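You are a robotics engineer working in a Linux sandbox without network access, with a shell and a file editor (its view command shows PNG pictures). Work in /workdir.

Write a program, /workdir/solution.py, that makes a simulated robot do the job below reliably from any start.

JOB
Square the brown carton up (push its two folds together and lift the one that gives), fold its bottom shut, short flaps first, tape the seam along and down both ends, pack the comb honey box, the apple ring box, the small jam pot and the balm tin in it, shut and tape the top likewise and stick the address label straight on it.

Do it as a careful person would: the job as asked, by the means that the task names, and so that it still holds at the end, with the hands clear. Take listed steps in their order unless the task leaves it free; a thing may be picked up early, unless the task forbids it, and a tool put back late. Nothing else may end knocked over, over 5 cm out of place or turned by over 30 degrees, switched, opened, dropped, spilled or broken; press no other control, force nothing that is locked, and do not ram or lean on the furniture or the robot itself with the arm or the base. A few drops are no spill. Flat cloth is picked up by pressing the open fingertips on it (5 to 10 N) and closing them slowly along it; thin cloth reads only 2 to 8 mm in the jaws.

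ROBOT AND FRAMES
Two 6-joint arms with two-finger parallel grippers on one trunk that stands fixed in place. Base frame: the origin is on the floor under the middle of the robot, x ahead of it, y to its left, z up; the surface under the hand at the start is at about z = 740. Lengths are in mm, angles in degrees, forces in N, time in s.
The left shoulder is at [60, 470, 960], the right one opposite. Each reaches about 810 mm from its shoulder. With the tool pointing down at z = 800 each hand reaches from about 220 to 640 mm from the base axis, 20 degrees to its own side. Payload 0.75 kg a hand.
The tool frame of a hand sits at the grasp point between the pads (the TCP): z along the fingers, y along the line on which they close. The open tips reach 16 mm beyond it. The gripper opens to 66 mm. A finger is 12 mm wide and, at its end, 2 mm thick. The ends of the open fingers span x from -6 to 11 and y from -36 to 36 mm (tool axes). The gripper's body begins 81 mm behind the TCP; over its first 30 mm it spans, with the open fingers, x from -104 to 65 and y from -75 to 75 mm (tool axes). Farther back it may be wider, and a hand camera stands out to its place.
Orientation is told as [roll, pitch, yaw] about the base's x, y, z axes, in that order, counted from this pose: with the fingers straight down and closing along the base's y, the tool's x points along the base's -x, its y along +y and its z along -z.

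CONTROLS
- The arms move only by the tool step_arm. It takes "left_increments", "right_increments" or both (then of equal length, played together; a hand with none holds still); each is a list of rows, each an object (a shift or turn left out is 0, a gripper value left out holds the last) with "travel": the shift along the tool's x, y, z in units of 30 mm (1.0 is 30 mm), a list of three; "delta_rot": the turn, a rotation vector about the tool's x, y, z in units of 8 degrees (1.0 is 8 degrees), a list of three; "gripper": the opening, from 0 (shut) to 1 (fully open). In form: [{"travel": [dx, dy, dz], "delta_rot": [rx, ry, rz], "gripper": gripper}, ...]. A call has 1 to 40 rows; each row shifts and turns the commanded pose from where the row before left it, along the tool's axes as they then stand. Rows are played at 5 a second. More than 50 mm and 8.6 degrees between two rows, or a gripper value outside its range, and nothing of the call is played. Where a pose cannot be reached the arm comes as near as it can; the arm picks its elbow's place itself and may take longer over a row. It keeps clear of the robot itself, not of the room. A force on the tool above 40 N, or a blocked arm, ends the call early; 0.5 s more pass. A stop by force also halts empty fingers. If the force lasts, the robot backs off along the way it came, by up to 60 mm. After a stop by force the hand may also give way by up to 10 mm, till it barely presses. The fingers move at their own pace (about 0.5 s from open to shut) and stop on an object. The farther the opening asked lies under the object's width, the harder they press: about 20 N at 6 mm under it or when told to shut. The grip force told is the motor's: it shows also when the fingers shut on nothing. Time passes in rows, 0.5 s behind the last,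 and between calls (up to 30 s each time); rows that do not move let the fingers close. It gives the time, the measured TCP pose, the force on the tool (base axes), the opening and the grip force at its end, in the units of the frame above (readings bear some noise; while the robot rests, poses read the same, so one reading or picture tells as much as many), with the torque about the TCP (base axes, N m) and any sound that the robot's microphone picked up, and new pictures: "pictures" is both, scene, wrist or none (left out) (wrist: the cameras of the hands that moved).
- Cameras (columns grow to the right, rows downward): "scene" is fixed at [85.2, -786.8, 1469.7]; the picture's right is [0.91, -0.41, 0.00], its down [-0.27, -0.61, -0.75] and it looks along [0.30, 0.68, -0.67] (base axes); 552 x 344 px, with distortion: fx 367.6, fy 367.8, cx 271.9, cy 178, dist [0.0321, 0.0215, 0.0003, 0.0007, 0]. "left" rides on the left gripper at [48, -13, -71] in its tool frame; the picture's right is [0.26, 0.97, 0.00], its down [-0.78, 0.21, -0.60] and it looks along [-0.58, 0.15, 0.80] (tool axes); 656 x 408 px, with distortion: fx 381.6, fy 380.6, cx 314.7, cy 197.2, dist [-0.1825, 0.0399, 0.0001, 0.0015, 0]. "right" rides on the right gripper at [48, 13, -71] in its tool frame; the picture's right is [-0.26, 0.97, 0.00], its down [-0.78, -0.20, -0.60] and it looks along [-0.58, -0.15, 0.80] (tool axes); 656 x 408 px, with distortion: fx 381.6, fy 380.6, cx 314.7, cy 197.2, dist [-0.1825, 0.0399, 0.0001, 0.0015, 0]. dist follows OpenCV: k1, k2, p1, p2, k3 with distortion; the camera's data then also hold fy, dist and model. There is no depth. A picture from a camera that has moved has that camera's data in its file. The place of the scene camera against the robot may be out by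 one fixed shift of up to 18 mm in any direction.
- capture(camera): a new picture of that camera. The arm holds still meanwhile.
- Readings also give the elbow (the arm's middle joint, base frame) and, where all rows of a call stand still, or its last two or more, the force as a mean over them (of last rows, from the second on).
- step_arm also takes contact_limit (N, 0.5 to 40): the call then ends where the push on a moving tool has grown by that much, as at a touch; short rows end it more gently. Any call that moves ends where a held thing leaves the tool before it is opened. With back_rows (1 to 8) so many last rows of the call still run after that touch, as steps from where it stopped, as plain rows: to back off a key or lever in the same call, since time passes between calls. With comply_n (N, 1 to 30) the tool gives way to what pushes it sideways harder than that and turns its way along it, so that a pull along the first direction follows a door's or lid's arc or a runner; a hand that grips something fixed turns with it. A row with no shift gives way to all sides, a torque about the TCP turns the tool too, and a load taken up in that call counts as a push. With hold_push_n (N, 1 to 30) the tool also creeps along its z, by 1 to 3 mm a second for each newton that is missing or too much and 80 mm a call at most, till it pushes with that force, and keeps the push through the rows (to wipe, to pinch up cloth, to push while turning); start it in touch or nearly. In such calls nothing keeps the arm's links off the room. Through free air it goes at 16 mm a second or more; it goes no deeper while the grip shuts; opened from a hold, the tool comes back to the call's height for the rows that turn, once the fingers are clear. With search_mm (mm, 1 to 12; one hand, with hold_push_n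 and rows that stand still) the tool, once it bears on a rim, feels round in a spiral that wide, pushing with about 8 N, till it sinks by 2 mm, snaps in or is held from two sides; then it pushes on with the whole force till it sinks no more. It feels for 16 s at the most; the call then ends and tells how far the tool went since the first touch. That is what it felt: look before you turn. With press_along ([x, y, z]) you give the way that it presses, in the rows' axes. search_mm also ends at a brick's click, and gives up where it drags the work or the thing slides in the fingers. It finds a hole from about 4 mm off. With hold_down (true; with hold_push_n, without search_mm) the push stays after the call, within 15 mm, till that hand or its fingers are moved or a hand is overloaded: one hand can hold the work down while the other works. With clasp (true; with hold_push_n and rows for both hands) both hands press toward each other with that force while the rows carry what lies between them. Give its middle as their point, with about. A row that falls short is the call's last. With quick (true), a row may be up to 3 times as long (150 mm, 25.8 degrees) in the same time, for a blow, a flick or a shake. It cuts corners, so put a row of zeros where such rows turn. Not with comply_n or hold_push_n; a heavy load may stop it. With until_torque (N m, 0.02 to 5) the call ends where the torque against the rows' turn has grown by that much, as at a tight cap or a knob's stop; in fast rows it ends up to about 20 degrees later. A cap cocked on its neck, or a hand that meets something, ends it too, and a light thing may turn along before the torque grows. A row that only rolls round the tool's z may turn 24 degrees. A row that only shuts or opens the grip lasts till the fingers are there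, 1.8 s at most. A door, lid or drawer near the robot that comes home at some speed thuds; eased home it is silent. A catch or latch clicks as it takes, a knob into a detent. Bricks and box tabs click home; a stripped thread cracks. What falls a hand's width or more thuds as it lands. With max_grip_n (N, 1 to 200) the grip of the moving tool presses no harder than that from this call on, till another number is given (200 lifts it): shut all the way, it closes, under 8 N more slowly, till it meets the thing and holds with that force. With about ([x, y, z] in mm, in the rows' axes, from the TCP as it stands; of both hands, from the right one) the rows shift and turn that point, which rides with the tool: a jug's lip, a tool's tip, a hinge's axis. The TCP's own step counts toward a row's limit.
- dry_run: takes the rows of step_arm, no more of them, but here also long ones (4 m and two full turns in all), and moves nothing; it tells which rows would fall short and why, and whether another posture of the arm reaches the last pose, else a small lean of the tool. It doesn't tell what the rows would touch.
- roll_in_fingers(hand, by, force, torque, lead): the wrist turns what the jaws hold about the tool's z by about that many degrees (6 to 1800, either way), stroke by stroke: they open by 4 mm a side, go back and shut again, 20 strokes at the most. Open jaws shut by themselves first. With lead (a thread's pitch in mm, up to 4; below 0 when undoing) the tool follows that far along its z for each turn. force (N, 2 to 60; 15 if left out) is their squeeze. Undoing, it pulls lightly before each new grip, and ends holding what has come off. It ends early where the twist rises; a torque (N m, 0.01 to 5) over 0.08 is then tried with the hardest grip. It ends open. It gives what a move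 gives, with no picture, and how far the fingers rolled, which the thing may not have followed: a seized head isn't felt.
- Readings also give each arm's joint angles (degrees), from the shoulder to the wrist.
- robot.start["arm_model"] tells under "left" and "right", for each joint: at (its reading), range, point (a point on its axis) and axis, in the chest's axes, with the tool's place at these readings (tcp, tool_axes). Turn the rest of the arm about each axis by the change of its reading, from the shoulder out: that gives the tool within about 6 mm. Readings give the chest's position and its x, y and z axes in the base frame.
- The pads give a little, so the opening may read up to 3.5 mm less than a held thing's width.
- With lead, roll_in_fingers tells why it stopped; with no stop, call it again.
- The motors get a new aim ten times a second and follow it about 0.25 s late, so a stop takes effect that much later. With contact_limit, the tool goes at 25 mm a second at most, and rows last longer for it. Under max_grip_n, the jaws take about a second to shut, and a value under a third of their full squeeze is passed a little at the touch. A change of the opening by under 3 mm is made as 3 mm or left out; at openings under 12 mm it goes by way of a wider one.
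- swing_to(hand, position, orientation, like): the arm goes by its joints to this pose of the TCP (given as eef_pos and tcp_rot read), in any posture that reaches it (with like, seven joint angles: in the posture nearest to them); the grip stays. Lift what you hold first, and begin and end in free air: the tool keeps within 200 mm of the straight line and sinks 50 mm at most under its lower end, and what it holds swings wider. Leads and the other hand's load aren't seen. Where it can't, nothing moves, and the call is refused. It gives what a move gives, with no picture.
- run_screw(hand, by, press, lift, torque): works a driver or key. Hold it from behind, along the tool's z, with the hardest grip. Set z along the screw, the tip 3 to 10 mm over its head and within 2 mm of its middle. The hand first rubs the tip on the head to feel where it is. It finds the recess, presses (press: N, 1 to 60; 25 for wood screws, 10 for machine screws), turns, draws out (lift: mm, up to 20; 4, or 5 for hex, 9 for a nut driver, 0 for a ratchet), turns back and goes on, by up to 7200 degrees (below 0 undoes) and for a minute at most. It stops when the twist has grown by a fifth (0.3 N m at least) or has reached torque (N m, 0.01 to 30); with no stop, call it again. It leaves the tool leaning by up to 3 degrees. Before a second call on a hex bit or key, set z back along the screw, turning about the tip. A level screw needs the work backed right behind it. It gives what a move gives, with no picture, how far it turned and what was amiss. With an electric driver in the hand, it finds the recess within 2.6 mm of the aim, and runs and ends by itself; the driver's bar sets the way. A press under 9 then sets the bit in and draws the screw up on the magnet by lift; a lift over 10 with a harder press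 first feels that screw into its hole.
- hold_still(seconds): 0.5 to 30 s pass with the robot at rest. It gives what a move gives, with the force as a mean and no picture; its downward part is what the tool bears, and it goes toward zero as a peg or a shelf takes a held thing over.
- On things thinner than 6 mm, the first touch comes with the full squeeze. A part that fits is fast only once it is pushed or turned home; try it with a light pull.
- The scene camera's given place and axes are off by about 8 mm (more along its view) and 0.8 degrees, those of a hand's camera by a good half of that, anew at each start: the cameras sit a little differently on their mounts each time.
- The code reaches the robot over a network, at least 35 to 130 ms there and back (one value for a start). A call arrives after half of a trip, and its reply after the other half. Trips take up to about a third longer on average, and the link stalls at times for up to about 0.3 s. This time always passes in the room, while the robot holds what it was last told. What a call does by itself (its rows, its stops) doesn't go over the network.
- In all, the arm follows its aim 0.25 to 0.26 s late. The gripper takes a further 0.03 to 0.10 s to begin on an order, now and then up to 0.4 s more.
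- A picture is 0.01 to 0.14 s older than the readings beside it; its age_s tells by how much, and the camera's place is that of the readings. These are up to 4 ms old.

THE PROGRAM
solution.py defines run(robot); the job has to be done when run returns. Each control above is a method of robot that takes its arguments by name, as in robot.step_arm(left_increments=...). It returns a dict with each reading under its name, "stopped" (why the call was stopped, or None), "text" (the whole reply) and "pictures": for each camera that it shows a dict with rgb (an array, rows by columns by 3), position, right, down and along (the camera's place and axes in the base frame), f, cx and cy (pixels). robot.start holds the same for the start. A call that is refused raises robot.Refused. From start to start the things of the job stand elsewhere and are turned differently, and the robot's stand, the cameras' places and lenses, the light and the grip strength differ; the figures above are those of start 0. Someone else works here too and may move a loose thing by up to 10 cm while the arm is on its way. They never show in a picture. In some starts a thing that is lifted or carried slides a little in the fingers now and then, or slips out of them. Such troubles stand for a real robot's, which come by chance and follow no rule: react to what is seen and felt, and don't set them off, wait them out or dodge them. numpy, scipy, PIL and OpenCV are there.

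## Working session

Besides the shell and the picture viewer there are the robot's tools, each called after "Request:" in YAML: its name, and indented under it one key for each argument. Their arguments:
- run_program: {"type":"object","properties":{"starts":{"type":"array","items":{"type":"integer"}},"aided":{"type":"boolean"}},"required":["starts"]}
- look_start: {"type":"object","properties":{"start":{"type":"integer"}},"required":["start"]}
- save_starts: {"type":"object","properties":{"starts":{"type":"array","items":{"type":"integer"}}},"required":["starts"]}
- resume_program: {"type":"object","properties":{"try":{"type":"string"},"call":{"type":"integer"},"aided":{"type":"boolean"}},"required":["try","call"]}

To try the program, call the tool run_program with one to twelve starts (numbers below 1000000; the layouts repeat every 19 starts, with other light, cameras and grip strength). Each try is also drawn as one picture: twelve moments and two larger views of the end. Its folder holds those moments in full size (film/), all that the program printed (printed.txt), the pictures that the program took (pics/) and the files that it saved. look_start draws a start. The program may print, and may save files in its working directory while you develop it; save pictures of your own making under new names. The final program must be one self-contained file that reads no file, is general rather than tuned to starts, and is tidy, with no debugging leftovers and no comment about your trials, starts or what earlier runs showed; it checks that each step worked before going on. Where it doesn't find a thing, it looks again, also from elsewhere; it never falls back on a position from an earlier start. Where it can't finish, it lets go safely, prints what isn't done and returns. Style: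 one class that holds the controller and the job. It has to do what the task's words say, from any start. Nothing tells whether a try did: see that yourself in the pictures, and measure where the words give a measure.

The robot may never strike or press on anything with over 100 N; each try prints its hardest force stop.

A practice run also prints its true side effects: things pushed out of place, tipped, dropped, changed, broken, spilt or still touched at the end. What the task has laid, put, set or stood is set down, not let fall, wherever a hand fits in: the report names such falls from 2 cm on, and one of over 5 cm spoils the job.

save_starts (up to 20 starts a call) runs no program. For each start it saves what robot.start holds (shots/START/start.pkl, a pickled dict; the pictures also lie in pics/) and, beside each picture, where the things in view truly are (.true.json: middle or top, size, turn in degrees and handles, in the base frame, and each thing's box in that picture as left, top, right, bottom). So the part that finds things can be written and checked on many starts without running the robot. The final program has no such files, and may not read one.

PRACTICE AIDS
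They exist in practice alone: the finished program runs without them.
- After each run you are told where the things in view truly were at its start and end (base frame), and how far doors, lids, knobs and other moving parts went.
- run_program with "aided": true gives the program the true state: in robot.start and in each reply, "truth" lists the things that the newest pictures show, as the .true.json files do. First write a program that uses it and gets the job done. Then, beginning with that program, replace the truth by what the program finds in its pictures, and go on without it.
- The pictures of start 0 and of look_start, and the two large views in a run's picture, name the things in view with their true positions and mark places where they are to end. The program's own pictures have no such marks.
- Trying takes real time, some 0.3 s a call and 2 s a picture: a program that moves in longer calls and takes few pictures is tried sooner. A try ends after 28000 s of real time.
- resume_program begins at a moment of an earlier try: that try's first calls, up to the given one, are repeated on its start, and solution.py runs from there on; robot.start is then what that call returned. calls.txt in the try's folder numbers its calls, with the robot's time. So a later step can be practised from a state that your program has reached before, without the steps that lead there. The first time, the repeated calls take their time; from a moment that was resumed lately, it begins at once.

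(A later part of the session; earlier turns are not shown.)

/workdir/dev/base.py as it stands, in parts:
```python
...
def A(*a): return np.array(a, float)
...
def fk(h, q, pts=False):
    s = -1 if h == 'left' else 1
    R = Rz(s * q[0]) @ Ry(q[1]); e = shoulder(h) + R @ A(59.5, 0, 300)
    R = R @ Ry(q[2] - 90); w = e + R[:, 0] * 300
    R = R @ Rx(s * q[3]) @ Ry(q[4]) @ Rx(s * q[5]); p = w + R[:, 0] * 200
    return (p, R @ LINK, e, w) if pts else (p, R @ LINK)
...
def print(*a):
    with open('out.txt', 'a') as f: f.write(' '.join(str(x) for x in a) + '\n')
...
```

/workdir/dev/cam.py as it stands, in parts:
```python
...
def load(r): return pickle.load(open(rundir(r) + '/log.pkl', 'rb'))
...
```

View /workdir/v/m.png

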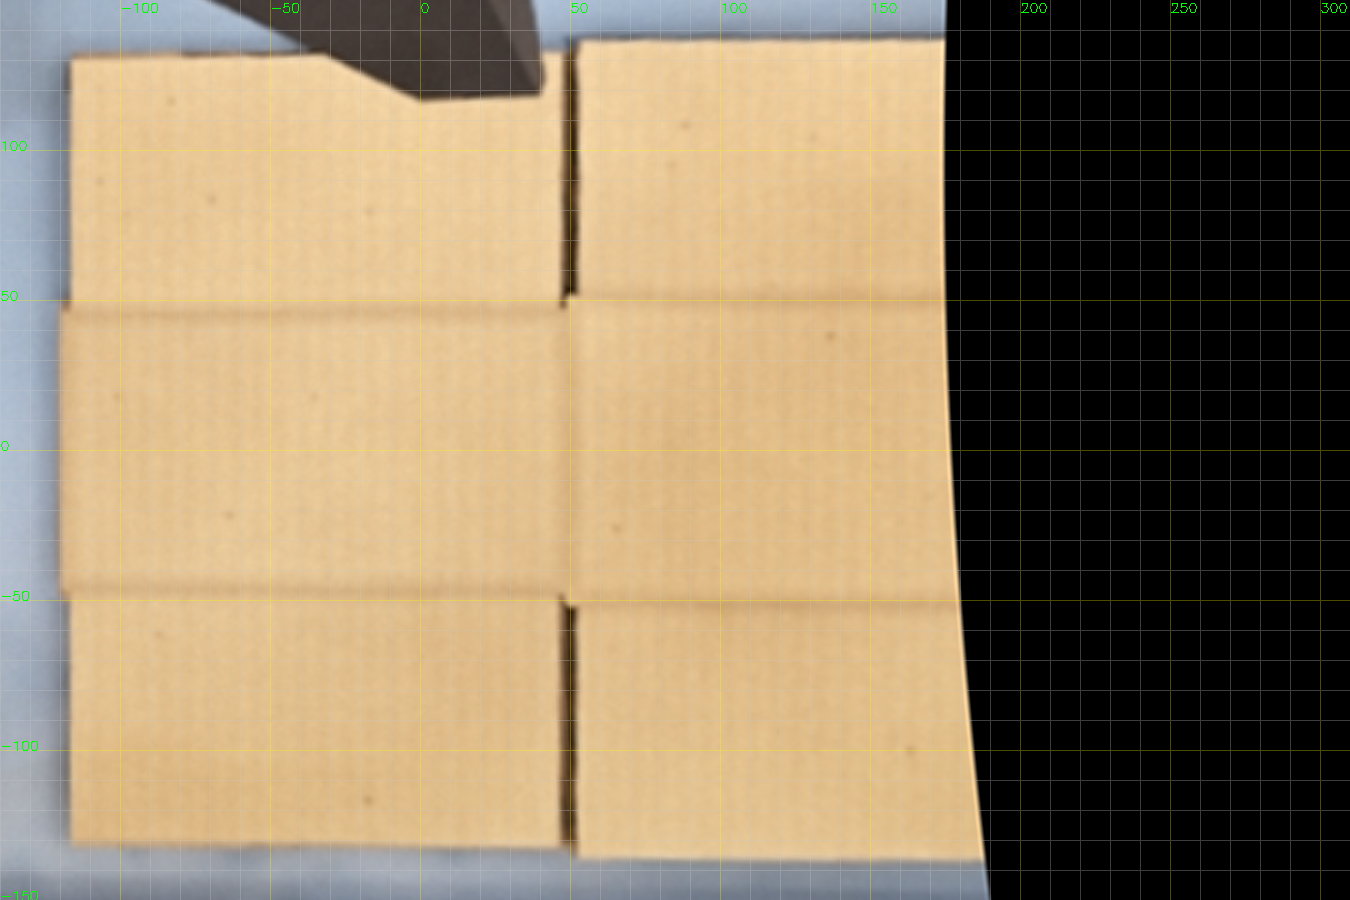

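```bash
cd /workdir; ls; ls dev runs; cat dev/base.py; nproc; free -g
```

```text
dev
pics
runs
shots
solution.py
start0
v
dev:
base.py
cam.py
e1.py
e2.py
e3.py
e4.py
edge.py
mk.py
mont.py
pnp.pkl
probe1.py

runs:
002_start15
003_start5
004_start5
005_start24
005_start43
005_start5
006_start24
006_start43
006_start5
007_start24
007_start43
007_start5
008_start24
008_start43
008_start5
008_start9
import numpy as np, json, pickle, base64, cv2
from scipy.spatial.transform import Rotation as Rot
R0 = np.diag([-1., 1., -1.])
HANDS = ('left', 'right')
UP = np.array([0., 0., 1.])
def A(*a): return np.array(a, float)
def unit(v): v = np.asarray(v, float); return v / np.linalg.norm(v)
def rot(axis, deg): return Rot.from_rotvec(unit(axis) * np.radians(deg)).as_matrix()
def Rx(d): return rot([1, 0, 0], d)
def Ry(d): return rot([0, 1, 0], d)
def Rz(d): return rot([0, 0, 1], d)
def RPY(*rpy): return Rot.from_euler('xyz', rpy, degrees=True).as_matrix() @ R0
def toRPY(R): return Rot.from_matrix(R @ R0).as_euler('xyz', degrees=True)
def frame(z, x=None, y=None):
    z = unit(z)
    if x is not None:
        y = unit(np.cross(z, x)); return np.column_stack([np.cross(y, z), y, z])
    x = unit(np.cross(y, z)); return np.column_stack([x, np.cross(z, x), z])
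LINK = np.array([[0, 0, 1.], [0, 1, 0], [-1, 0, 0]])
LIM = np.array([[-175, 175], [-104, 70], [2, 178], [-175, 175], [-105, 126], [-175, 175.]])
def shoulder(h): return A(60, 470 if h == 'left' else -470, 960)
def fk(h, q, pts=False):
    s = -1 if h == 'left' else 1
    R = Rz(s * q[0]) @ Ry(q[1]); e = shoulder(h) + R @ A(59.5, 0, 300)
    R = R @ Ry(q[2] - 90); w = e + R[:, 0] * 300
    R = R @ Rx(s * q[3]) @ Ry(q[4]) @ Rx(s * q[5]); p = w + R[:, 0] * 200
    return (p, R @ LINK, e, w) if pts else (p, R @ LINK)
def ik(h, p, R, like=None):
    s = -1 if h == 'left' else 1
    w = np.asarray(p) - 200 * R[:, 2] - shoulder(h); r = np.hypot(w[0], w[1]); d = np.linalg.norm(w)
    a = np.hypot(59.5, 300); b = 300.
    if d > a + b - 1: return None
    psi = np.degrees(np.arctan2(w[1], w[0]))
    up = np.degrees(np.arctan2(r, w[2]) - np.arccos((a * a + d * d - b * b) / (2 * a * d)))
    q2 = up - np.degrees(np.arctan2(59.5, 300))
    e = A(a * np.sin(np.radians(up)), a * np.cos(np.radians(up)))
    q3 = np.degrees(np.arctan2(e[1] - w[2], r - e[0])) + 90 - q2
    M = (Rz(psi) @ Ry(q2 + q3 - 90)).T @ R @ LINK.T
    q5 = np.degrees(np.arccos(np.clip(M[0, 0], -1, 1))); q4 = np.degrees(np.arctan2(M[1, 0], -M[2, 0])); q6 = np.degrees(np.arctan2(M[0, 1], M[0, 2]))
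    wrap = lambda x: (x + 180) % 360 - 180
    sols = [A(s * psi, q2, q3, s * q4, q5, s * q6), A(s * psi, q2, q3, wrap(s * q4 + 180), -q5, wrap(s * q6 + 180))]
    if like is None: return sols[0]
    return min(sols, key=lambda q: np.abs(q - like).sum())
def margin(q): return -999 if q is None else np.minimum(q - LIM[:, 0], LIM[:, 1] - q).min()
def print(*a):
    with open('out.txt', 'a') as f: f.write(' '.join(str(x) for x in a) + '\n')
np.set_printoptions(precision=1, suppress=True, linewidth=200)

class Base:
    def __init__(s, robot, state=None):
        s.r = robot; s.last = robot.start; s.n = 0; s.log = []; s.T = {}
        s.cmd = {h: s.meas(h) for h in HANDS}; s.vars = {}
        if state: s.__dict__.update(pickle.loads(base64.b64decode(state)))
        s.take(robot.start, count=False)
    def take(s, rep, count=True):
        s.last = {**s.last, **rep, 'sound': rep.get('sound')}
        if count: s.n += 1
        for t in rep.get('truth') or []: s.T[t['name'].replace('brown carton ', '')] = t
        s.log.append(dict(n=s.n, cmd=dict(s.cmd), rep={k: v for k, v in rep.items() if k != 'pictures'}, T=dict(s.T), vars=dict(s.vars),
                          pics={c: {k: v for k, v in p.items() if k != 'rgb'} for c, p in (rep.get('pictures') or {}).items()}))
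        for c, p in (rep.get('pictures') or {}).items():
            cv2.imwrite(f'c{s.n:03d}_{c}.png', p['rgb'][..., ::-1])
        return rep
    def dump(s): pickle.dump(s.log, open('log.pkl', 'wb'))
    def meas(s, h): return np.array(s.last[h + '_eef_pos'], float), RPY(*s.last[h + '_tcp_rot'])
    def q(s, h): return np.array(s.last[h + '_joint angles'])[[0, 1, 3, 4, 5, 6]]
    def status(s):
        T = s.T; o = ''
        if 'brown carton' in T: t = T['brown carton']; o += f"C{t['centre']} y{t['yaw']} t{t['tilt']} "
        if 'left wall' in T: o += f"W{T['left wall']['now']} "
        if 'red tape gun' in T and s.vars.get('gun'): t = T['red tape gun']; o += f"G{t['centre']} y{t['yaw']} t{t['tilt']} h{t['handles'][0]} "
        for e in s.vars.get('ends', ()):
            o += e[0] + '[' + ' '.join(f"{w[0]}{T[f'{w} {e} flap']['now']:.0f}" for w in ('left', 'right', 'front', 'back') if f'{w} {e} flap' in T) + '] '
        return o
    def say(s, tag, hands):
        L = s.last; o = f"#{s.n} {L['clock']:.0f}s {tag} "
        for h in hands:
            p, R = s.meas(h)
            o += f"{h[0].upper()}{p} e{p - s.cmd[h][0]} F{np.array(L[h + '_ft_force'])} g{L[h + '_grip_width']} "
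        print((o + s.status()).replace('.0,', ',').replace('.0]', ']').replace('  ', ' ') + (f" STOP {L['stopped'][:110]}" if L['stopped'] else '') + (' SOUND ' + str(L['sound']) if L.get('sound') else ''))
    def move(s, left=None, right=None, v=100., w=30., pics='none', still=0, tag='', **kw):
        """each hand: list of (p, R, g) waypoints (None holds); both lists have equal length"""
        way = {h: (x if isinstance(x, list) else [x]) for h, x in (('left', left), ('right', right)) if x is not None}
        K = max(len(x) for x in way.values()); cur = {h: s.cmd[h] for h in way}; rows = {h: [] for h in way}; poses = {h: [] for h in way}
        for k in range(K):
            tg = {}; n = 1
            for h in way:
                t = tuple(way[h][min(k, len(way[h]) - 1)]) + (None, None)
                p = cur[h][0] if t[0] is None else np.array(t[0], float); R = cur[h][1] if t[1] is None else t[1]
                rv = Rot.from_matrix(cur[h][1].T @ R).as_rotvec(); tg[h] = (p, R, t[2], rv)
                n = max(n, int(np.ceil(np.linalg.norm(p - cur[h][0]) / (v / 5) - 1e-6)), int(np.ceil(np.degrees(np.linalg.norm(rv)) / (w / 5) - 1e-6)))
            for h in way:
                p, R, g, rv = tg[h]; p0, Ra = cur[h]
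                for i in range(n):
                    row = dict(travel=[float(x) for x in Ra.T @ (p - p0) / n / 30], delta_rot=[float(x) for x in np.degrees(rv) / n / 8])
                    if g is not None: row['gripper'] = float(g) / 66
                    rows[h].append(row); Ra = Ra @ Rot.from_rotvec(rv / n).as_matrix(); poses[h].append((p0 + (p - p0) * (i + 1) / n, Ra))
                cur[h] = (p, R)
        for h in way:
            rows[h] += [dict(travel=[0, 0, 0])] * still; poses[h] += [cur[h]] * still
            q = s.q(h)
            for p, R in poses[h]:
                q2 = ik(h, p, R, q)
                if margin(q2) < 0 or np.abs(q2 - q).max() > 60: print('  IK!', h, p, q, q2); break
                q = q2
        N = len(rows[h]); 
        for i in range(0, N, 40):
            lastc = i + 40 >= N
            rep = s.r.step_arm(**{h + '_increments': rows[h][i:i + 40] for h in way}, pictures=pics if lastc else 'none', **kw)
            for h in way: s.cmd[h] = poses[h][min(i + 39, N - 1)]
            if rep['stopped']:
                s.last = rep
                for h in way: s.cmd[h] = s.meas(h)
            s.take(rep)
            if rep['stopped']: break
        s.say(tag, list(way)); return s.last
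    def fix(s, left=None, right=None, pics='none', tag='fix'):
        tg = {}
        for h, t in (('left', left), ('right', right)):
            if t is None: continue
            p, R = s.meas(h); tg[h] = (s.cmd[h][0] + np.array(t[0]) - p, t[1] @ R.T @ s.cmd[h][1])
        return s.move(**tg, pics=pics, still=1, tag=tag)
    def wait(s, t, tag='wait'):
        s.take(s.r.hold_still(seconds=t)); s.say(tag, [])
    def look(s, cam):
        s.take(s.r.capture(camera=cam)); return s.last['pictures'][cam]
    def swing(s, h, p, R, like=None):
        kw = {} if like is None else dict(like=[float(x) for x in np.insert(like, 2, 0)])
        rep = s.r.swing_to(hand=h, position=[float(x) for x in p], orientation=[float(x) for x in toRPY(R)], **kw)
        s.cmd[h] = (np.array(p, float), R); s.take(rep); s.say('swing', [h]); print('   q', s.q(h))
STATE = None
def run(robot):
    b = Base(robot, STATE)
    try: exp(b)
    except Exception:
        import traceback; print(traceback.format_exc()[-900:])
    finally: b.dump()
CAMP = {'left': A(48, -13, -71), 'right': A(48, 13, -71)}
def camR(h):
    s = 1 if h == 'left' else -1
    return frame(A(-.58, s * .15, .8), x=A(s * .26, .97, 0))
def view_pose(h, eye, target, like, off=0., rolls=range(0, 360, 10)):
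    """tool pose that puts the hand camera at eye, looking at target"""
    best = None; d = unit(np.array(target, float) - eye)
    for a in rolls:
        C = frame(d, y=A(0.01, 0.02, 1)) @ Rz(a) @ Rx(-off); R = C @ camR(h).T; p = eye - R @ CAMP[h]
        for lk in (like, like * [1, 1, 1, 1, -1, 1]):
            q = ik(h, p, R, lk)
            if margin(q) < 8: continue
            low = min((p + R @ A(x, y, z))[2] for x, y, z in [(0, 36, 16), (0, -36, 16), (-104, 0, -81), (65, 0, -81), (0, 75, -81), (0, -75, -81), (-110, 0, -170), (0, 0, -230)])
            if low < 815: continue
            c = np.abs(q - like)[3:].sum() + (60 if q[4] < 0 else 0)
            if best is None or c < best[0]: best = (c, p, R, q)
    return best and best[1:]
def view(b, h, eye, target, off=0.):
    v = view_pose(h, np.array(eye, float), target, b.q(h), off)
    if v is None: print('  no view', eye); return
    try: b.swing(h, *v)
    except b.r.Refused as e: print('  refused', e); return
    return b.look(h)
def startno():
    import os
    return int(os.getcwd().split('start')[-1].split('_')[0].split('/')[0])
def jpath(b, h, q1, n=None, speed=12.):
    q0 = ik(h, *b.cmd[h], b.q(h))
    return [fk(h, q0 + (q1 - q0) * (i + 1) / n) for i in range(n)]
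def jsteps(b, h, q1, v=200., w=40.):
    q0 = ik(h, *b.cmd[h], b.q(h)); P = [fk(h, q0 + (q1 - q0) * t) for t in np.linspace(0, 1, 21)]
    d = max(np.linalg.norm(P[i + 1][0] - P[i][0]) for i in range(20)) * 20
    a = max(np.degrees(Rot.from_matrix(P[i][1].T @ P[i + 1][1]).magnitude()) for i in range(20)) * 20
    return int(max(1, np.ceil(d / (v / 5) * 1.03), np.ceil(a / (w / 5) * 1.03)))
def jmove(b, left=None, right=None, v=200., w=40., g=None, **kw):
    tg = {h: q for h, q in (('left', left), ('right', right)) if q is not None}
    n = max(jsteps(b, h, q, v, w) for h, q in tg.items())
    return b.move(**{h: [(p, R, g) for p, R in jpath(b, h, q, n)] for h, q in tg.items()}, v=245, w=42.5, **kw)
2
               total        used        free      shared  buff/cache   available
Mem:               3           0           3           0           0           3
Swap:              0           0           0
```

```bash
cd /workdir; cat dev/edge.py; cat dev/cam.py; cat dev/mk.py; cat dev/e4.py; cat dev/mont.py
```

```text
from cam import *
from scipy import ndimage
def features(rgb):
    f = cv2.GaussianBlur(rgb.astype(np.float32), (0, 0), 0.8)
    lum = f.mean(2)
    warm = (f[..., 0] - f[..., 2]) / (f[..., 0] + f[..., 2] + 20)
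    return f, lum, warm
def samples(segs, step):
    P, T, K = [], [], []
    for a, b, k in segs:
        a, b = np.array(a, float), np.array(b, float); L = np.linalg.norm(b - a); n = max(1, int(L / step))
        for t in (np.arange(n) + .5) / n: P.append(a + (b - a) * t); T.append((b - a) / L); K.append(k)
    return np.array(P), np.array(T), np.array(K)
def moved(cam, x):
    c = Cam.__new__(Cam); c.__dict__ = dict(cam.__dict__); c.p = cam.p + x[:3]; c.R = Rot.from_rotvec(np.radians(x[3:6])).as_matrix() @ cam.R; return c
def flat_model():
    # kinds: 0 carton (left of the direction, seen from above) against table, 1 dark line
    zl = lambda u: 745.5 + (u + 120) * 6.3 / 170 + 1.8
    zb = 753.8; S = []
    S += [((-117, -132, zl(-117)), (47, -132, zl(47)), 0), ((53, -136, zb), (287, -136, zb), 0), ((287, -136, zb), (287, -51, zb), 0), ((291, -50, zb), (291, 50, zb), 0), ((287, 51, zb), (287, 136, zb), 0),
          ((287, 136, zb), (53, 136, zb), 0), ((47, 132, zl(47)), (-117, 132, zl(-117)), 0)]
    S += [((-117, 132, zl(-117)), (-117, 51, zl(-117)), 0), ((-121, 47, zl(-117)), (-121, -47, zl(-117)), 0), ((-117, -51, zl(-117)), (-117, -132, zl(-117)), 0)]
    S += [((50, 55, zb), (50, 130, zb), 1), ((50, -55, zb), (50, -130, zb), 1)]
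    return S
def match(cam, F, P, T, K, rng, mask):
    f, lum, warm = F
    uv = cam.proj(P); t = cam.proj(P + T) - uv; t /= np.linalg.norm(t, axis=1)[:, None] + 1e-9
    n = np.c_[t[:, 1], -t[:, 0]]
    s = np.arange(-rng - 4, rng + 4.01, .5); X = (uv[:, None] + s[None, :, None] * n[:, None]).astype(np.float32)
    g = lambda im: cv2.remap(im, X[..., 0], X[..., 1], cv2.INTER_LINEAR, borderValue=np.nan)
    W, L, M = g(warm), g(lum), g(mask)
    c = slice(8, -8); sh = lambda a, k: a[:, 8 + k:a.shape[1] - 8 + k]
    e0 = (sh(L, 2) - sh(L, -2)) / 255 * 1.0 + (sh(W, 2) - sh(W, -2))
    e0 = e0 * (sh(W, 7) - sh(W, -7) > .12) * (sh(W, 7) > .04)
    e1 = (np.minimum(sh(L, 8), sh(L, -8)) - L[:, c]) / 255
    E = np.where(K[:, None] == 0, e0, e1) * (np.minimum(sh(M, 5), sh(M, -5)) > .99); E = np.nan_to_num(E)
    j = np.argmax(E * np.exp(-.5 * (s[c] / rng) ** 2), 1); i = np.arange(len(P)); j = np.clip(j, 1, E.shape[1] - 2)
    a, b0, d = E[i, j - 1], E[i, j], E[i, j + 1]; off = np.clip(.5 * (a - d) / np.minimum(a - 2 * b0 + d, -1e-6), -1, 1)
    ok = (b0 > .08) & (((P - cam.p) @ cam.R[:, 2]) > 30)
    return uv + (s[c][j] + .5 * off)[:, None] * n, n, ok
def finger_mask(rgbs):
    m = np.max([cv2.GaussianBlur(r.astype(np.float32), (0, 0), 1).max(2) for r in rgbs], 0) < 150
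    sd = np.std([cv2.GaussianBlur(r.astype(np.float32), (0, 0), 1) for r in rgbs], 0).mean(2)
    m = (m & (sd < 32)).astype(np.uint8); m = cv2.morphologyEx(m, cv2.MORPH_OPEN, np.ones((7, 7))); m = cv2.morphologyEx(m, cv2.MORPH_CLOSE, np.ones((25, 25)))
    return 1 - cv2.dilate(m, np.ones((7, 7))).astype(np.float32)
def pnp(cam, P, T, K, mask, draw=None):
    F = features(cam.rgb); x = np.zeros(6); sig = A(15, 15, 15, 5, 5, 5)
    for rng in (45, 30, 20, 10, 5, 3, 3):
        tgt, n, ok = match(moved(cam, x), F, P, T, K, rng, mask)
        if ok.sum() < 15: return None
        res = lambda x: ((moved(cam, x).proj(P[ok]) - tgt[ok]) * n[ok]).sum(1)
        for it in range(4):
            r = res(x); J = np.column_stack([(res(x + e * .01) - r) / .01 for e in np.eye(6)])
            c = max(.7, rng / 4 / (it + 1)); w = 1 / (1 + (r / c) ** 2) / max(1, rng / 2) ** 2
            H = J.T @ (J * w[:, None]) + np.diag(1 / sig ** 2); x -= np.linalg.solve(H, J.T @ (w * r) + x / sig ** 2)
    return x, np.median(np.abs(r)), ok, H, r
if __name__ == '__main__':
    import pickle
    out = []; P0, T0, K = samples(flat_model(), 6)
    for run in ('008_start5', '008_start24', '008_start43', '008_start9'):
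        L = load(run); cams = [getcam(run, n, 'left') for n in range(2, 16)]; mask = finger_mask([c.rgb for c, e in cams])
        t = L[0]['T']['brown carton']; R = Rz(t['yaw']); P = P0 @ R.T + A(*t['centre'][:2], 0); T = T0 @ R.T; ims = []
        for cam, e in cams:
            r = pnp(cam, P, T, K, mask)
            if r is None: continue
            x, med, ok, H, res = r; q = np.array(e['rep']['left_joint angles'])[[0, 1, 3, 4, 5, 6]]
            out.append(dict(run=run, n=e['n'], q=q, x=x, H=H, med=med, cam=cam.p, camR=cam.R, rep={k: v for k, v in e['rep'].items() if k.startswith('left')}, nok=ok.sum()))
            if run == '008_start5': print(e['n'], q, x, round(med, 2), ok.sum(), np.sqrt(np.diag(np.linalg.inv(H))))
            if run == '008_start5' and e['n'] == 10: save('/workdir/v/m.png', ortho(moved(cam, x), A(*t['centre'][:2], 752), R[:, 0], R[:, 1], (-140, 310), (-150, 150), k=3))
        print(run, [round(o['med'], 2) for o in out if o['run'] == run])
    pickle.dump(out, open('/workdir/dev/pnp.pkl', 'wb'))
import numpy as np, cv2, pickle, glob, sys
sys.path.insert(0,'/workdir/dev')
from base import A, Rz, Rx, Ry, RPY, Rot, unit, fk, ik, margin, frame, UP, toRPY, rot
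class Cam:
    def __init__(s, p, rgb=None):
        s.p = np.array(p['position'], float); M = np.column_stack([p['right'], p['down'], p['along']]); u, _, vt = np.linalg.svd(M); s.R = u @ vt
        s.K = np.array([[p['f'], 0, p['cx']], [0, p.get('fy', p['f']), p['cy']], [0, 0, 1.]]); s.d = np.array(p.get('dist', np.zeros(5)), float); s.rgb = p.get('rgb', rgb)
    def proj(s, P):
        Q = (np.asarray(P, float).reshape(-1, 3) - s.p) @ s.R
        return cv2.projectPoints(Q, np.zeros(3), np.zeros(3), s.K, s.d)[0].reshape(np.shape(P)[:-1] + (2,))
    def ray(s, uv):
        n = cv2.undistortPointsIter(np.asarray(uv, float).reshape(-1, 1, 2), s.K, s.d, None, None, (3, 30, 1e-8)).reshape(-1, 2)
        return (np.c_[n, np.ones(len(n))] @ s.R.T).reshape(np.shape(uv)[:-1] + (3,))
    def hit(s, uv, z):
        d = s.ray(uv); return s.p + d * ((z - s.p[2]) / d[..., 2])[..., None]
def rundir(r): return glob.glob(f'/workdir/runs/{r}')[0] if '*' in r else f'/workdir/runs/{r}'
def load(r): return pickle.load(open(rundir(r) + '/log.pkl', 'rb'))
def getcam(r, n, c):
    e = [e for e in load(r) if e['n'] == n and c in e['pics']][-1]
    return Cam(e['pics'][c], cv2.imread(rundir(r) + f'/c{n:03d}_{c}.png')[..., ::-1].copy()), e
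def ortho(cam, o, ex, ey, xr, yr, k=3, grid=10):
    xs = np.arange(xr[0], xr[1], 1 / k); ys = np.arange(yr[1], yr[0], -1 / k)
    P = o + xs[None, :, None] * ex + ys[:, None, None] * ey
    uv = cam.proj(P).astype(np.float32); im = cv2.remap(cam.rgb, uv[..., 0], uv[..., 1], cv2.INTER_CUBIC)
    ov = im.copy()
    for x in range(int(np.ceil(xr[0] / grid)) * grid, int(xr[1]), grid):
        cv2.line(ov, (int((x - xr[0]) * k), 0), (int((x - xr[0]) * k), im.shape[0]), (255, 255, 0) if x % 50 == 0 else (200, 200, 200), 1)
    for y in range(int(np.ceil(yr[0] / grid)) * grid, int(yr[1]), grid):
        cv2.line(ov, (0, int((yr[1] - y) * k)), (im.shape[1], int((yr[1] - y) * k)), (255, 255, 0) if y % 50 == 0 else (200, 200, 200), 1)
    im = cv2.addWeighted(im, .7, ov, .3, 0)
    for x in range(int(np.ceil(xr[0] / 50)) * 50, int(xr[1]), 50): cv2.putText(im, str(x), (int((x - xr[0]) * k), 12), 0, .45, (0, 255, 0))
    for y in range(int(np.ceil(yr[0] / 50)) * 50, int(yr[1]), 50): cv2.putText(im, str(y), (0, int((yr[1] - y) * k)), 0, .45, (0, 255, 0))
    return im
def save(f, im): cv2.imwrite(f, im[..., ::-1])
import sys, pickle, base64
src = open('/workdir/dev/base.py').read() + '\n' + open(sys.argv[1]).read()
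if len(sys.argv) > 2:
    import glob
    d = glob.glob(f'/workdir/runs/{sys.argv[2]}*')[0]; n = int(sys.argv[3])
    e = [e for e in pickle.load(open(d + '/log.pkl', 'rb')) if e['n'] == n][-1]
    src += '\nSTATE = %r\n' % base64.b64encode(pickle.dumps(dict(n=n, cmd=e['cmd'], T=e['T'], vars=e['vars']))).decode()
open('/workdir/solution.py', 'w').write(src)
def exp(b):
    rng = np.random.default_rng(startno())
    c = A(*b.T['brown carton']['centre']); c = c + Rz(b.T['brown carton']['yaw']) @ A(85, 0, 0)
    prev = {h: b.q(h) for h in HANDS}
    b.move(left=(A(380, c[1] + 330, 1050), RPY(0, 0, 0)), right=(A(380, c[1] - 200, 1050), RPY(0, 0, 0)), v=200, pics='wrist', still=1)
    for k in range(14):
        tg = {}
        for h, s in (('left', 1), ('right', -1)):
            for it in range(20000):
                eye = c + A(rng.uniform(-150, 150), s * rng.uniform(110, 330), rng.uniform(200, 430))
                d = unit(c + A(rng.normal(0, 30), s * 40 + rng.normal(0, 30), 0) - eye)
                C = frame(d, y=A(0.01, 0.02, 1)) @ Rz(rng.uniform(0, 360)) @ Rx(-rng.uniform(5, 15)); R = C @ camR(h).T; p = eye - R @ CAMP[h]
                q = ik(h, p, R)
                if margin(q) < 8 or q[4] < 15 or abs(q[3]) > 120 or abs(q[5] - prev[h][5]) > 110: continue
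                ok = True
                for t in (.25, .5, .75, 1):
                    pp, RR, e, w = fk(h, prev[h] + (q - prev[h]) * t, True)
                    P = np.array([pp + RR @ A(*v) for v in [(0, 36, 16), (0, -36, 16), (-110, 0, -90), (-110, 0, -135), (65, 0, -71), (0, 78, -70), (0, -78, -70), (0, 0, -230)]])
                    if P[:, 2].min() < 860 or P[:, 0].max() > 570 or P[:, 0].min() < 170 or (s * (P[:, 1] - c[1])).min() < 45: ok = False
                if ok: tg[h] = q; prev[h] = q; break
        jmove(b, **tg, pics='wrist', still=2)
import sys
from PIL import Image, ImageDraw
def mont(files, out, cols=3, scale=1.0):
    ims=[Image.open(f).convert('RGB') for f in files]
    W=int(max(i.size[0] for i in ims)*scale); H=int(max(i.size[1] for i in ims)*scale)
    o=Image.new('RGB',(W*cols,H*((len(ims)+cols-1)//cols)))
    for j,(im,f) in enumerate(zip(ims,files)):
        im=im.resize((int(im.size[0]*scale),int(im.size[1]*scale)),Image.LANCZOS)
        ImageDraw.Draw(im).text((3,3),f.split('/')[-1],fill=(255,255,0))
        o.paste(im,((j%cols)*W,(j//cols)*H))
    o.save(out)
if __name__=='__main__':
    mont(sys.argv[4:], sys.argv[1], int(sys.argv[2]), float(sys.argv[3]))
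```

View /workdir/start0/pics/000_scene.png

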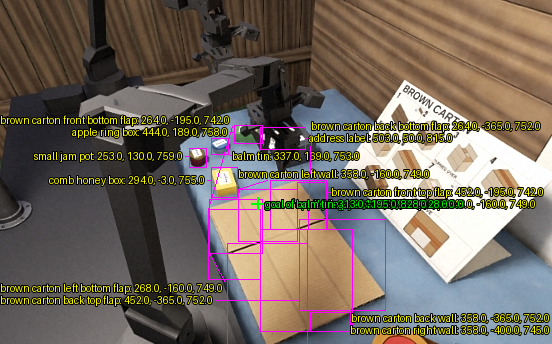

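```bash
cd /workdir/dev; cat > fit1.py <<'E'
from cam import *
from scipy.optimize import least_squares
np.set_printoptions(precision=2, suppress=True, linewidth=200)
D = pickle.load(open('pnp.pkl','rb'))
def axes(h,q):
    p,R = fk(h,q); out=[]
    for i in range(6):
        dq=np.zeros(6); dq[i]=1e-3; p2,R2=fk(h,q+dq)
        out.append(((p2-p)/1e-3, np.degrees(Rot.from_matrix(R2@R.T).as_rotvec())/1e-3))
    return p,R,out
def torque(h,q):
    def U(q):
        p,R,e,w = fk(h,q,True); sh=A(60,470,960)
        return 9.81e-3*(0.8*(e[2]+sh[2])/2+ 0.9*(e[2]+w[2])/2+0.9*(w[2]+R[2,2]*70 - R[2,0]*10))
    return np.array([(U(q+e*.01)-U(q-e*.01))/np.radians(.02) for e in np.eye(6)])
for run in sorted({d['run'] for d in D}):
    S=[d for d in D if d['run']==run and d['med']<.5 and d['nok']>40]
    for d in S:
        p,R,ax=axes('left',d['q']); d['R']=R
        d['J']=np.array([np.r_[a+np.cross(np.radians(w),d['cam']-p),w] for a,w in ax]).T
        d['tau']=torque('left',d['q'])
        d['M']=np.block([[R,np.zeros((3,3))],[np.zeros((3,3)),R]])
        d['L']=np.linalg.cholesky(np.linalg.inv(np.linalg.inv(d['H'])+np.diag(A(.3,.3,.3,.05,.05,.05)**2))).T
    for name,terms in (('off',[]),('off+el',['el']),('off+bl',['bl']),('off+el+bl',['el','bl']),('off+el+bl+gain',['el','bl','gain'])):
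        def cols(d):
            C=[d['J'],d['M']]; sg=[2]*6+[3,3,3,.5,.5,.5]
            for t in terms:
                if t=='el': C.append(d['J']*d['tau']); sg+=[1,1,1,3,3,3]
                if t=='bl': C.append(d['J']*np.tanh(d['tau']/.02)); sg+=[1]*6
                if t=='gain': C.append(d['J']*(d['q']-[50,20,80,0,70,0])/100); sg+=[2]*6
            return np.hstack(C),np.array(sg)
        Am=np.vstack([d['L']@cols(d)[0] for d in S]); y=np.concatenate([d['L']@d['x'] for d in S]); sg=cols(S[0])[1]
        th=np.linalg.solve(Am.T@Am+np.diag(1/sg**2),Am.T@y)
        r=np.array([d['x']-cols(d)[0]@th for d in S])
        print(run,len(S),name,'chi',np.sqrt(np.mean((Am@th-y)**2)).round(2),'rms',np.sqrt((r**2).mean(0)),'\n    ',*[th[i:i+6] for i in range(0,len(th),6)])
E
python3 fit1.py
```

```text
008_start24 14 off chi 1.55 rms [6.11 2.86 1.65 0.55 1.02 0.36] 
     [-1.7  -0.44  1.07  4.61 -0.59 -1.34] [-8.73  1.27  3.58 -0.07  0.29  0.13]
008_start24 14 off+el chi 1.52 rms [6.14 2.86 1.58 0.55 1.04 0.36] 
     [-1.7  -0.19  0.3   4.66 -0.51 -1.29] [-8.48  1.33  3.13 -0.07  0.26  0.12] [-0.    0.02 -0.17 -0.05  0.43  2.99]
008_start24 14 off+bl chi 1.54 rms [6.12 2.86 1.64 0.54 1.03 0.36] 
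     [-1.71 -0.32  0.85  4.45 -0.51 -1.33] [-8.63  1.25  3.38 -0.06  0.29  0.12] [-0.    0.08 -0.21  0.19  0.09  0.04]
008_start24 14 off+el+bl chi 1.49 rms [6.14 2.88 1.58 0.55 1.05 0.37] 
     [-1.72 -0.18  0.37  4.12 -0.5  -1.35] [-8.54  1.18  3.19 -0.08  0.28  0.13] [-0.    0.02 -0.14 -0.18  0.23  5.77] [-0.    0.04 -0.09  0.58  0.07 -0.19]
008_start24 14 off+el+bl+gain chi 1.25 rms [5.84 3.2  1.17 0.57 1.02 0.33] 
     [-1.65  1.92  0.84  3.7  -0.91 -1.44] [-8.53  1.1   2.65 -0.1   0.4   0.14] [-0.    0.36 -0.04 -0.05  0.64  5.94] [-0.   -0.48 -0.21  1.12  0.03 -0.23] [-0.79  1.43 -1.45 -0.31 -0.92 -0.12]
008_start43 14 off chi 1.23 rms [4.42 2.27 1.66 0.38 0.58 0.17] 
     [-1.76 -0.48  1.14  4.41 -0.58 -1.31] [ 0.24 -3.02 -3.66  0.    0.04  0.15]
008_start43 14 off+el chi 1.13 rms [4.59 2.23 1.55 0.36 0.59 0.17] 
     [-1.85 -0.61  1.75  4.62 -0.51 -1.5 ] [ 0.53 -3.05 -3.2  -0.06 -0.06  0.15] [ 0.   -0.01  0.13 -0.07  0.46 -0.28]
008_start43 14 off+bl chi 1.17 rms [4.46 2.3  1.62 0.37 0.56 0.16] 
     [-1.77 -0.32  0.87  4.08 -0.56 -1.36] [ 0.61 -2.91 -3.98 -0.02 -0.02  0.14] [ 0.    0.08 -0.22  0.41  0.06  0.03]
008_start43 14 off+el+bl chi 1.11 rms [4.54 2.22 1.57 0.36 0.57 0.16] 
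     [-1.83 -0.43  1.24  4.29 -0.52 -1.47] [ 0.59 -2.88 -3.51 -0.04 -0.06  0.15] [ 0.   -0.01  0.1  -0.1   0.51 -1.28] [ 0.    0.11 -0.31  0.32 -0.02  0.06]
008_start43 14 off+el+bl+gain chi 1.03 rms [4.48 2.18 1.55 0.34 0.58 0.16] 
     [-1.8   0.1   1.18  4.45 -0.63 -1.49] [ 0.78 -2.69 -4.32  0.   -0.04  0.14] [ 0.    0.06  0.09 -0.03  0.52 -0.03] [ 0.   -0.03 -0.3   0.23 -0.   -0.04] [-0.45  0.03 -0.5  -0.18 -0.19 -0.11]
008_start5 14 off chi 1.55 rms [6.87 2.39 2.05 0.34 0.83 0.23] 
     [-1.83 -0.68  1.24  4.44 -0.53 -1.04] [-1.25  6.6   6.34  0.21  0.64 -0.08]
008_start5 14 off+el chi 1.52 rms [6.79 2.37 2.05 0.32 0.83 0.25] 
     [-1.88 -0.78  1.3   4.53 -0.47 -1.13] [-1.21  6.47  6.7   0.16  0.62 -0.07] [-0.   -0.01 -0.   -0.03  0.44 -0.8 ]
008_start5 14 off+bl chi 1.54 rms [6.84 2.36 2.04 0.33 0.82 0.24] 
     [-1.85 -0.54  1.    3.57 -0.51 -1.09] [-1.29  6.57  6.39  0.2   0.64 -0.07] [-0.    0.14 -0.25  0.89  0.04 -0.04]
008_start5 14 off+el+bl chi 1.51 rms [6.78 2.37 2.06 0.32 0.83 0.26] 
     [-1.87 -0.61  0.95  3.62 -0.47 -1.13] [-1.21  6.48  6.6   0.16  0.62 -0.07] [-0.   -0.01 -0.03  0.01  0.66  1.25] [-0.    0.15 -0.24  0.9  -0.03 -0.11]
008_start5 14 off+el+bl+gain chi 1.4 rms [6.67 2.37 1.84 0.3  0.86 0.21] 
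     [-1.77  0.79  0.21  3.6  -0.65 -0.88] [-1.3   6.85  5.53  0.19  0.69 -0.09] [-0.    0.21 -0.26  0.17  1.22  0.7 ] [-0.   -0.2  -0.05  0.9  -0.07  0.  ] [-0.17  0.75 -0.82 -0.26 -0.33 -0.29]
008_start9 14 off chi 1.49 rms [4.34 1.13 1.61 0.25 0.56 0.21] 
     [-0.19  0.01  0.3  -0.53  0.52 -2.32] [-8.06  3.46  2.56  0.05  0.12  0.13]
008_start9 14 off+el chi 1.45 rms [4.19 1.07 1.67 0.24 0.55 0.2 ] 
     [-0.25  0.16  0.5  -0.41  0.57 -2.41] [-8.09  3.57  2.99  0.04  0.11  0.14] [ 0.    0.02  0.03 -0.22  0.25  0.09]
008_start9 14 off+bl chi 1.45 rms [4.25 1.12 1.62 0.24 0.57 0.21] 
     [-0.21  0.01  0.27 -0.48  0.54 -2.36] [-8.01  3.53  2.59  0.06  0.11  0.13] [ 0.   -0.   -0.07 -0.01  0.07 -0.  ]
008_start9 14 off+el+bl chi 1.42 rms [4.2  1.07 1.68 0.23 0.56 0.21] 
     [-0.24  0.1   0.39 -0.41  0.55 -2.41] [-8.12  3.59  3.05  0.05  0.14  0.13] [ 0.    0.02  0.02 -0.34 -0.11  1.99] [ 0.   -0.03 -0.1   0.03  0.1  -0.1 ]
008_start9 14 off+el+bl+gain chi 1.31 rms [4.05 0.88 1.62 0.22 0.55 0.22] 
     [-0.1   1.44  0.   -0.42  0.24 -2.41] [-7.48  3.47 -0.03  0.09  0.17  0.12] [ 0.    0.17 -0.03 -0.14  0.43  1.43] [ 0.   -0.36 -0.    0.01  0.02 -0.1 ] [-1.13  0.14 -1.    0.02 -0.62 -0.07]
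```

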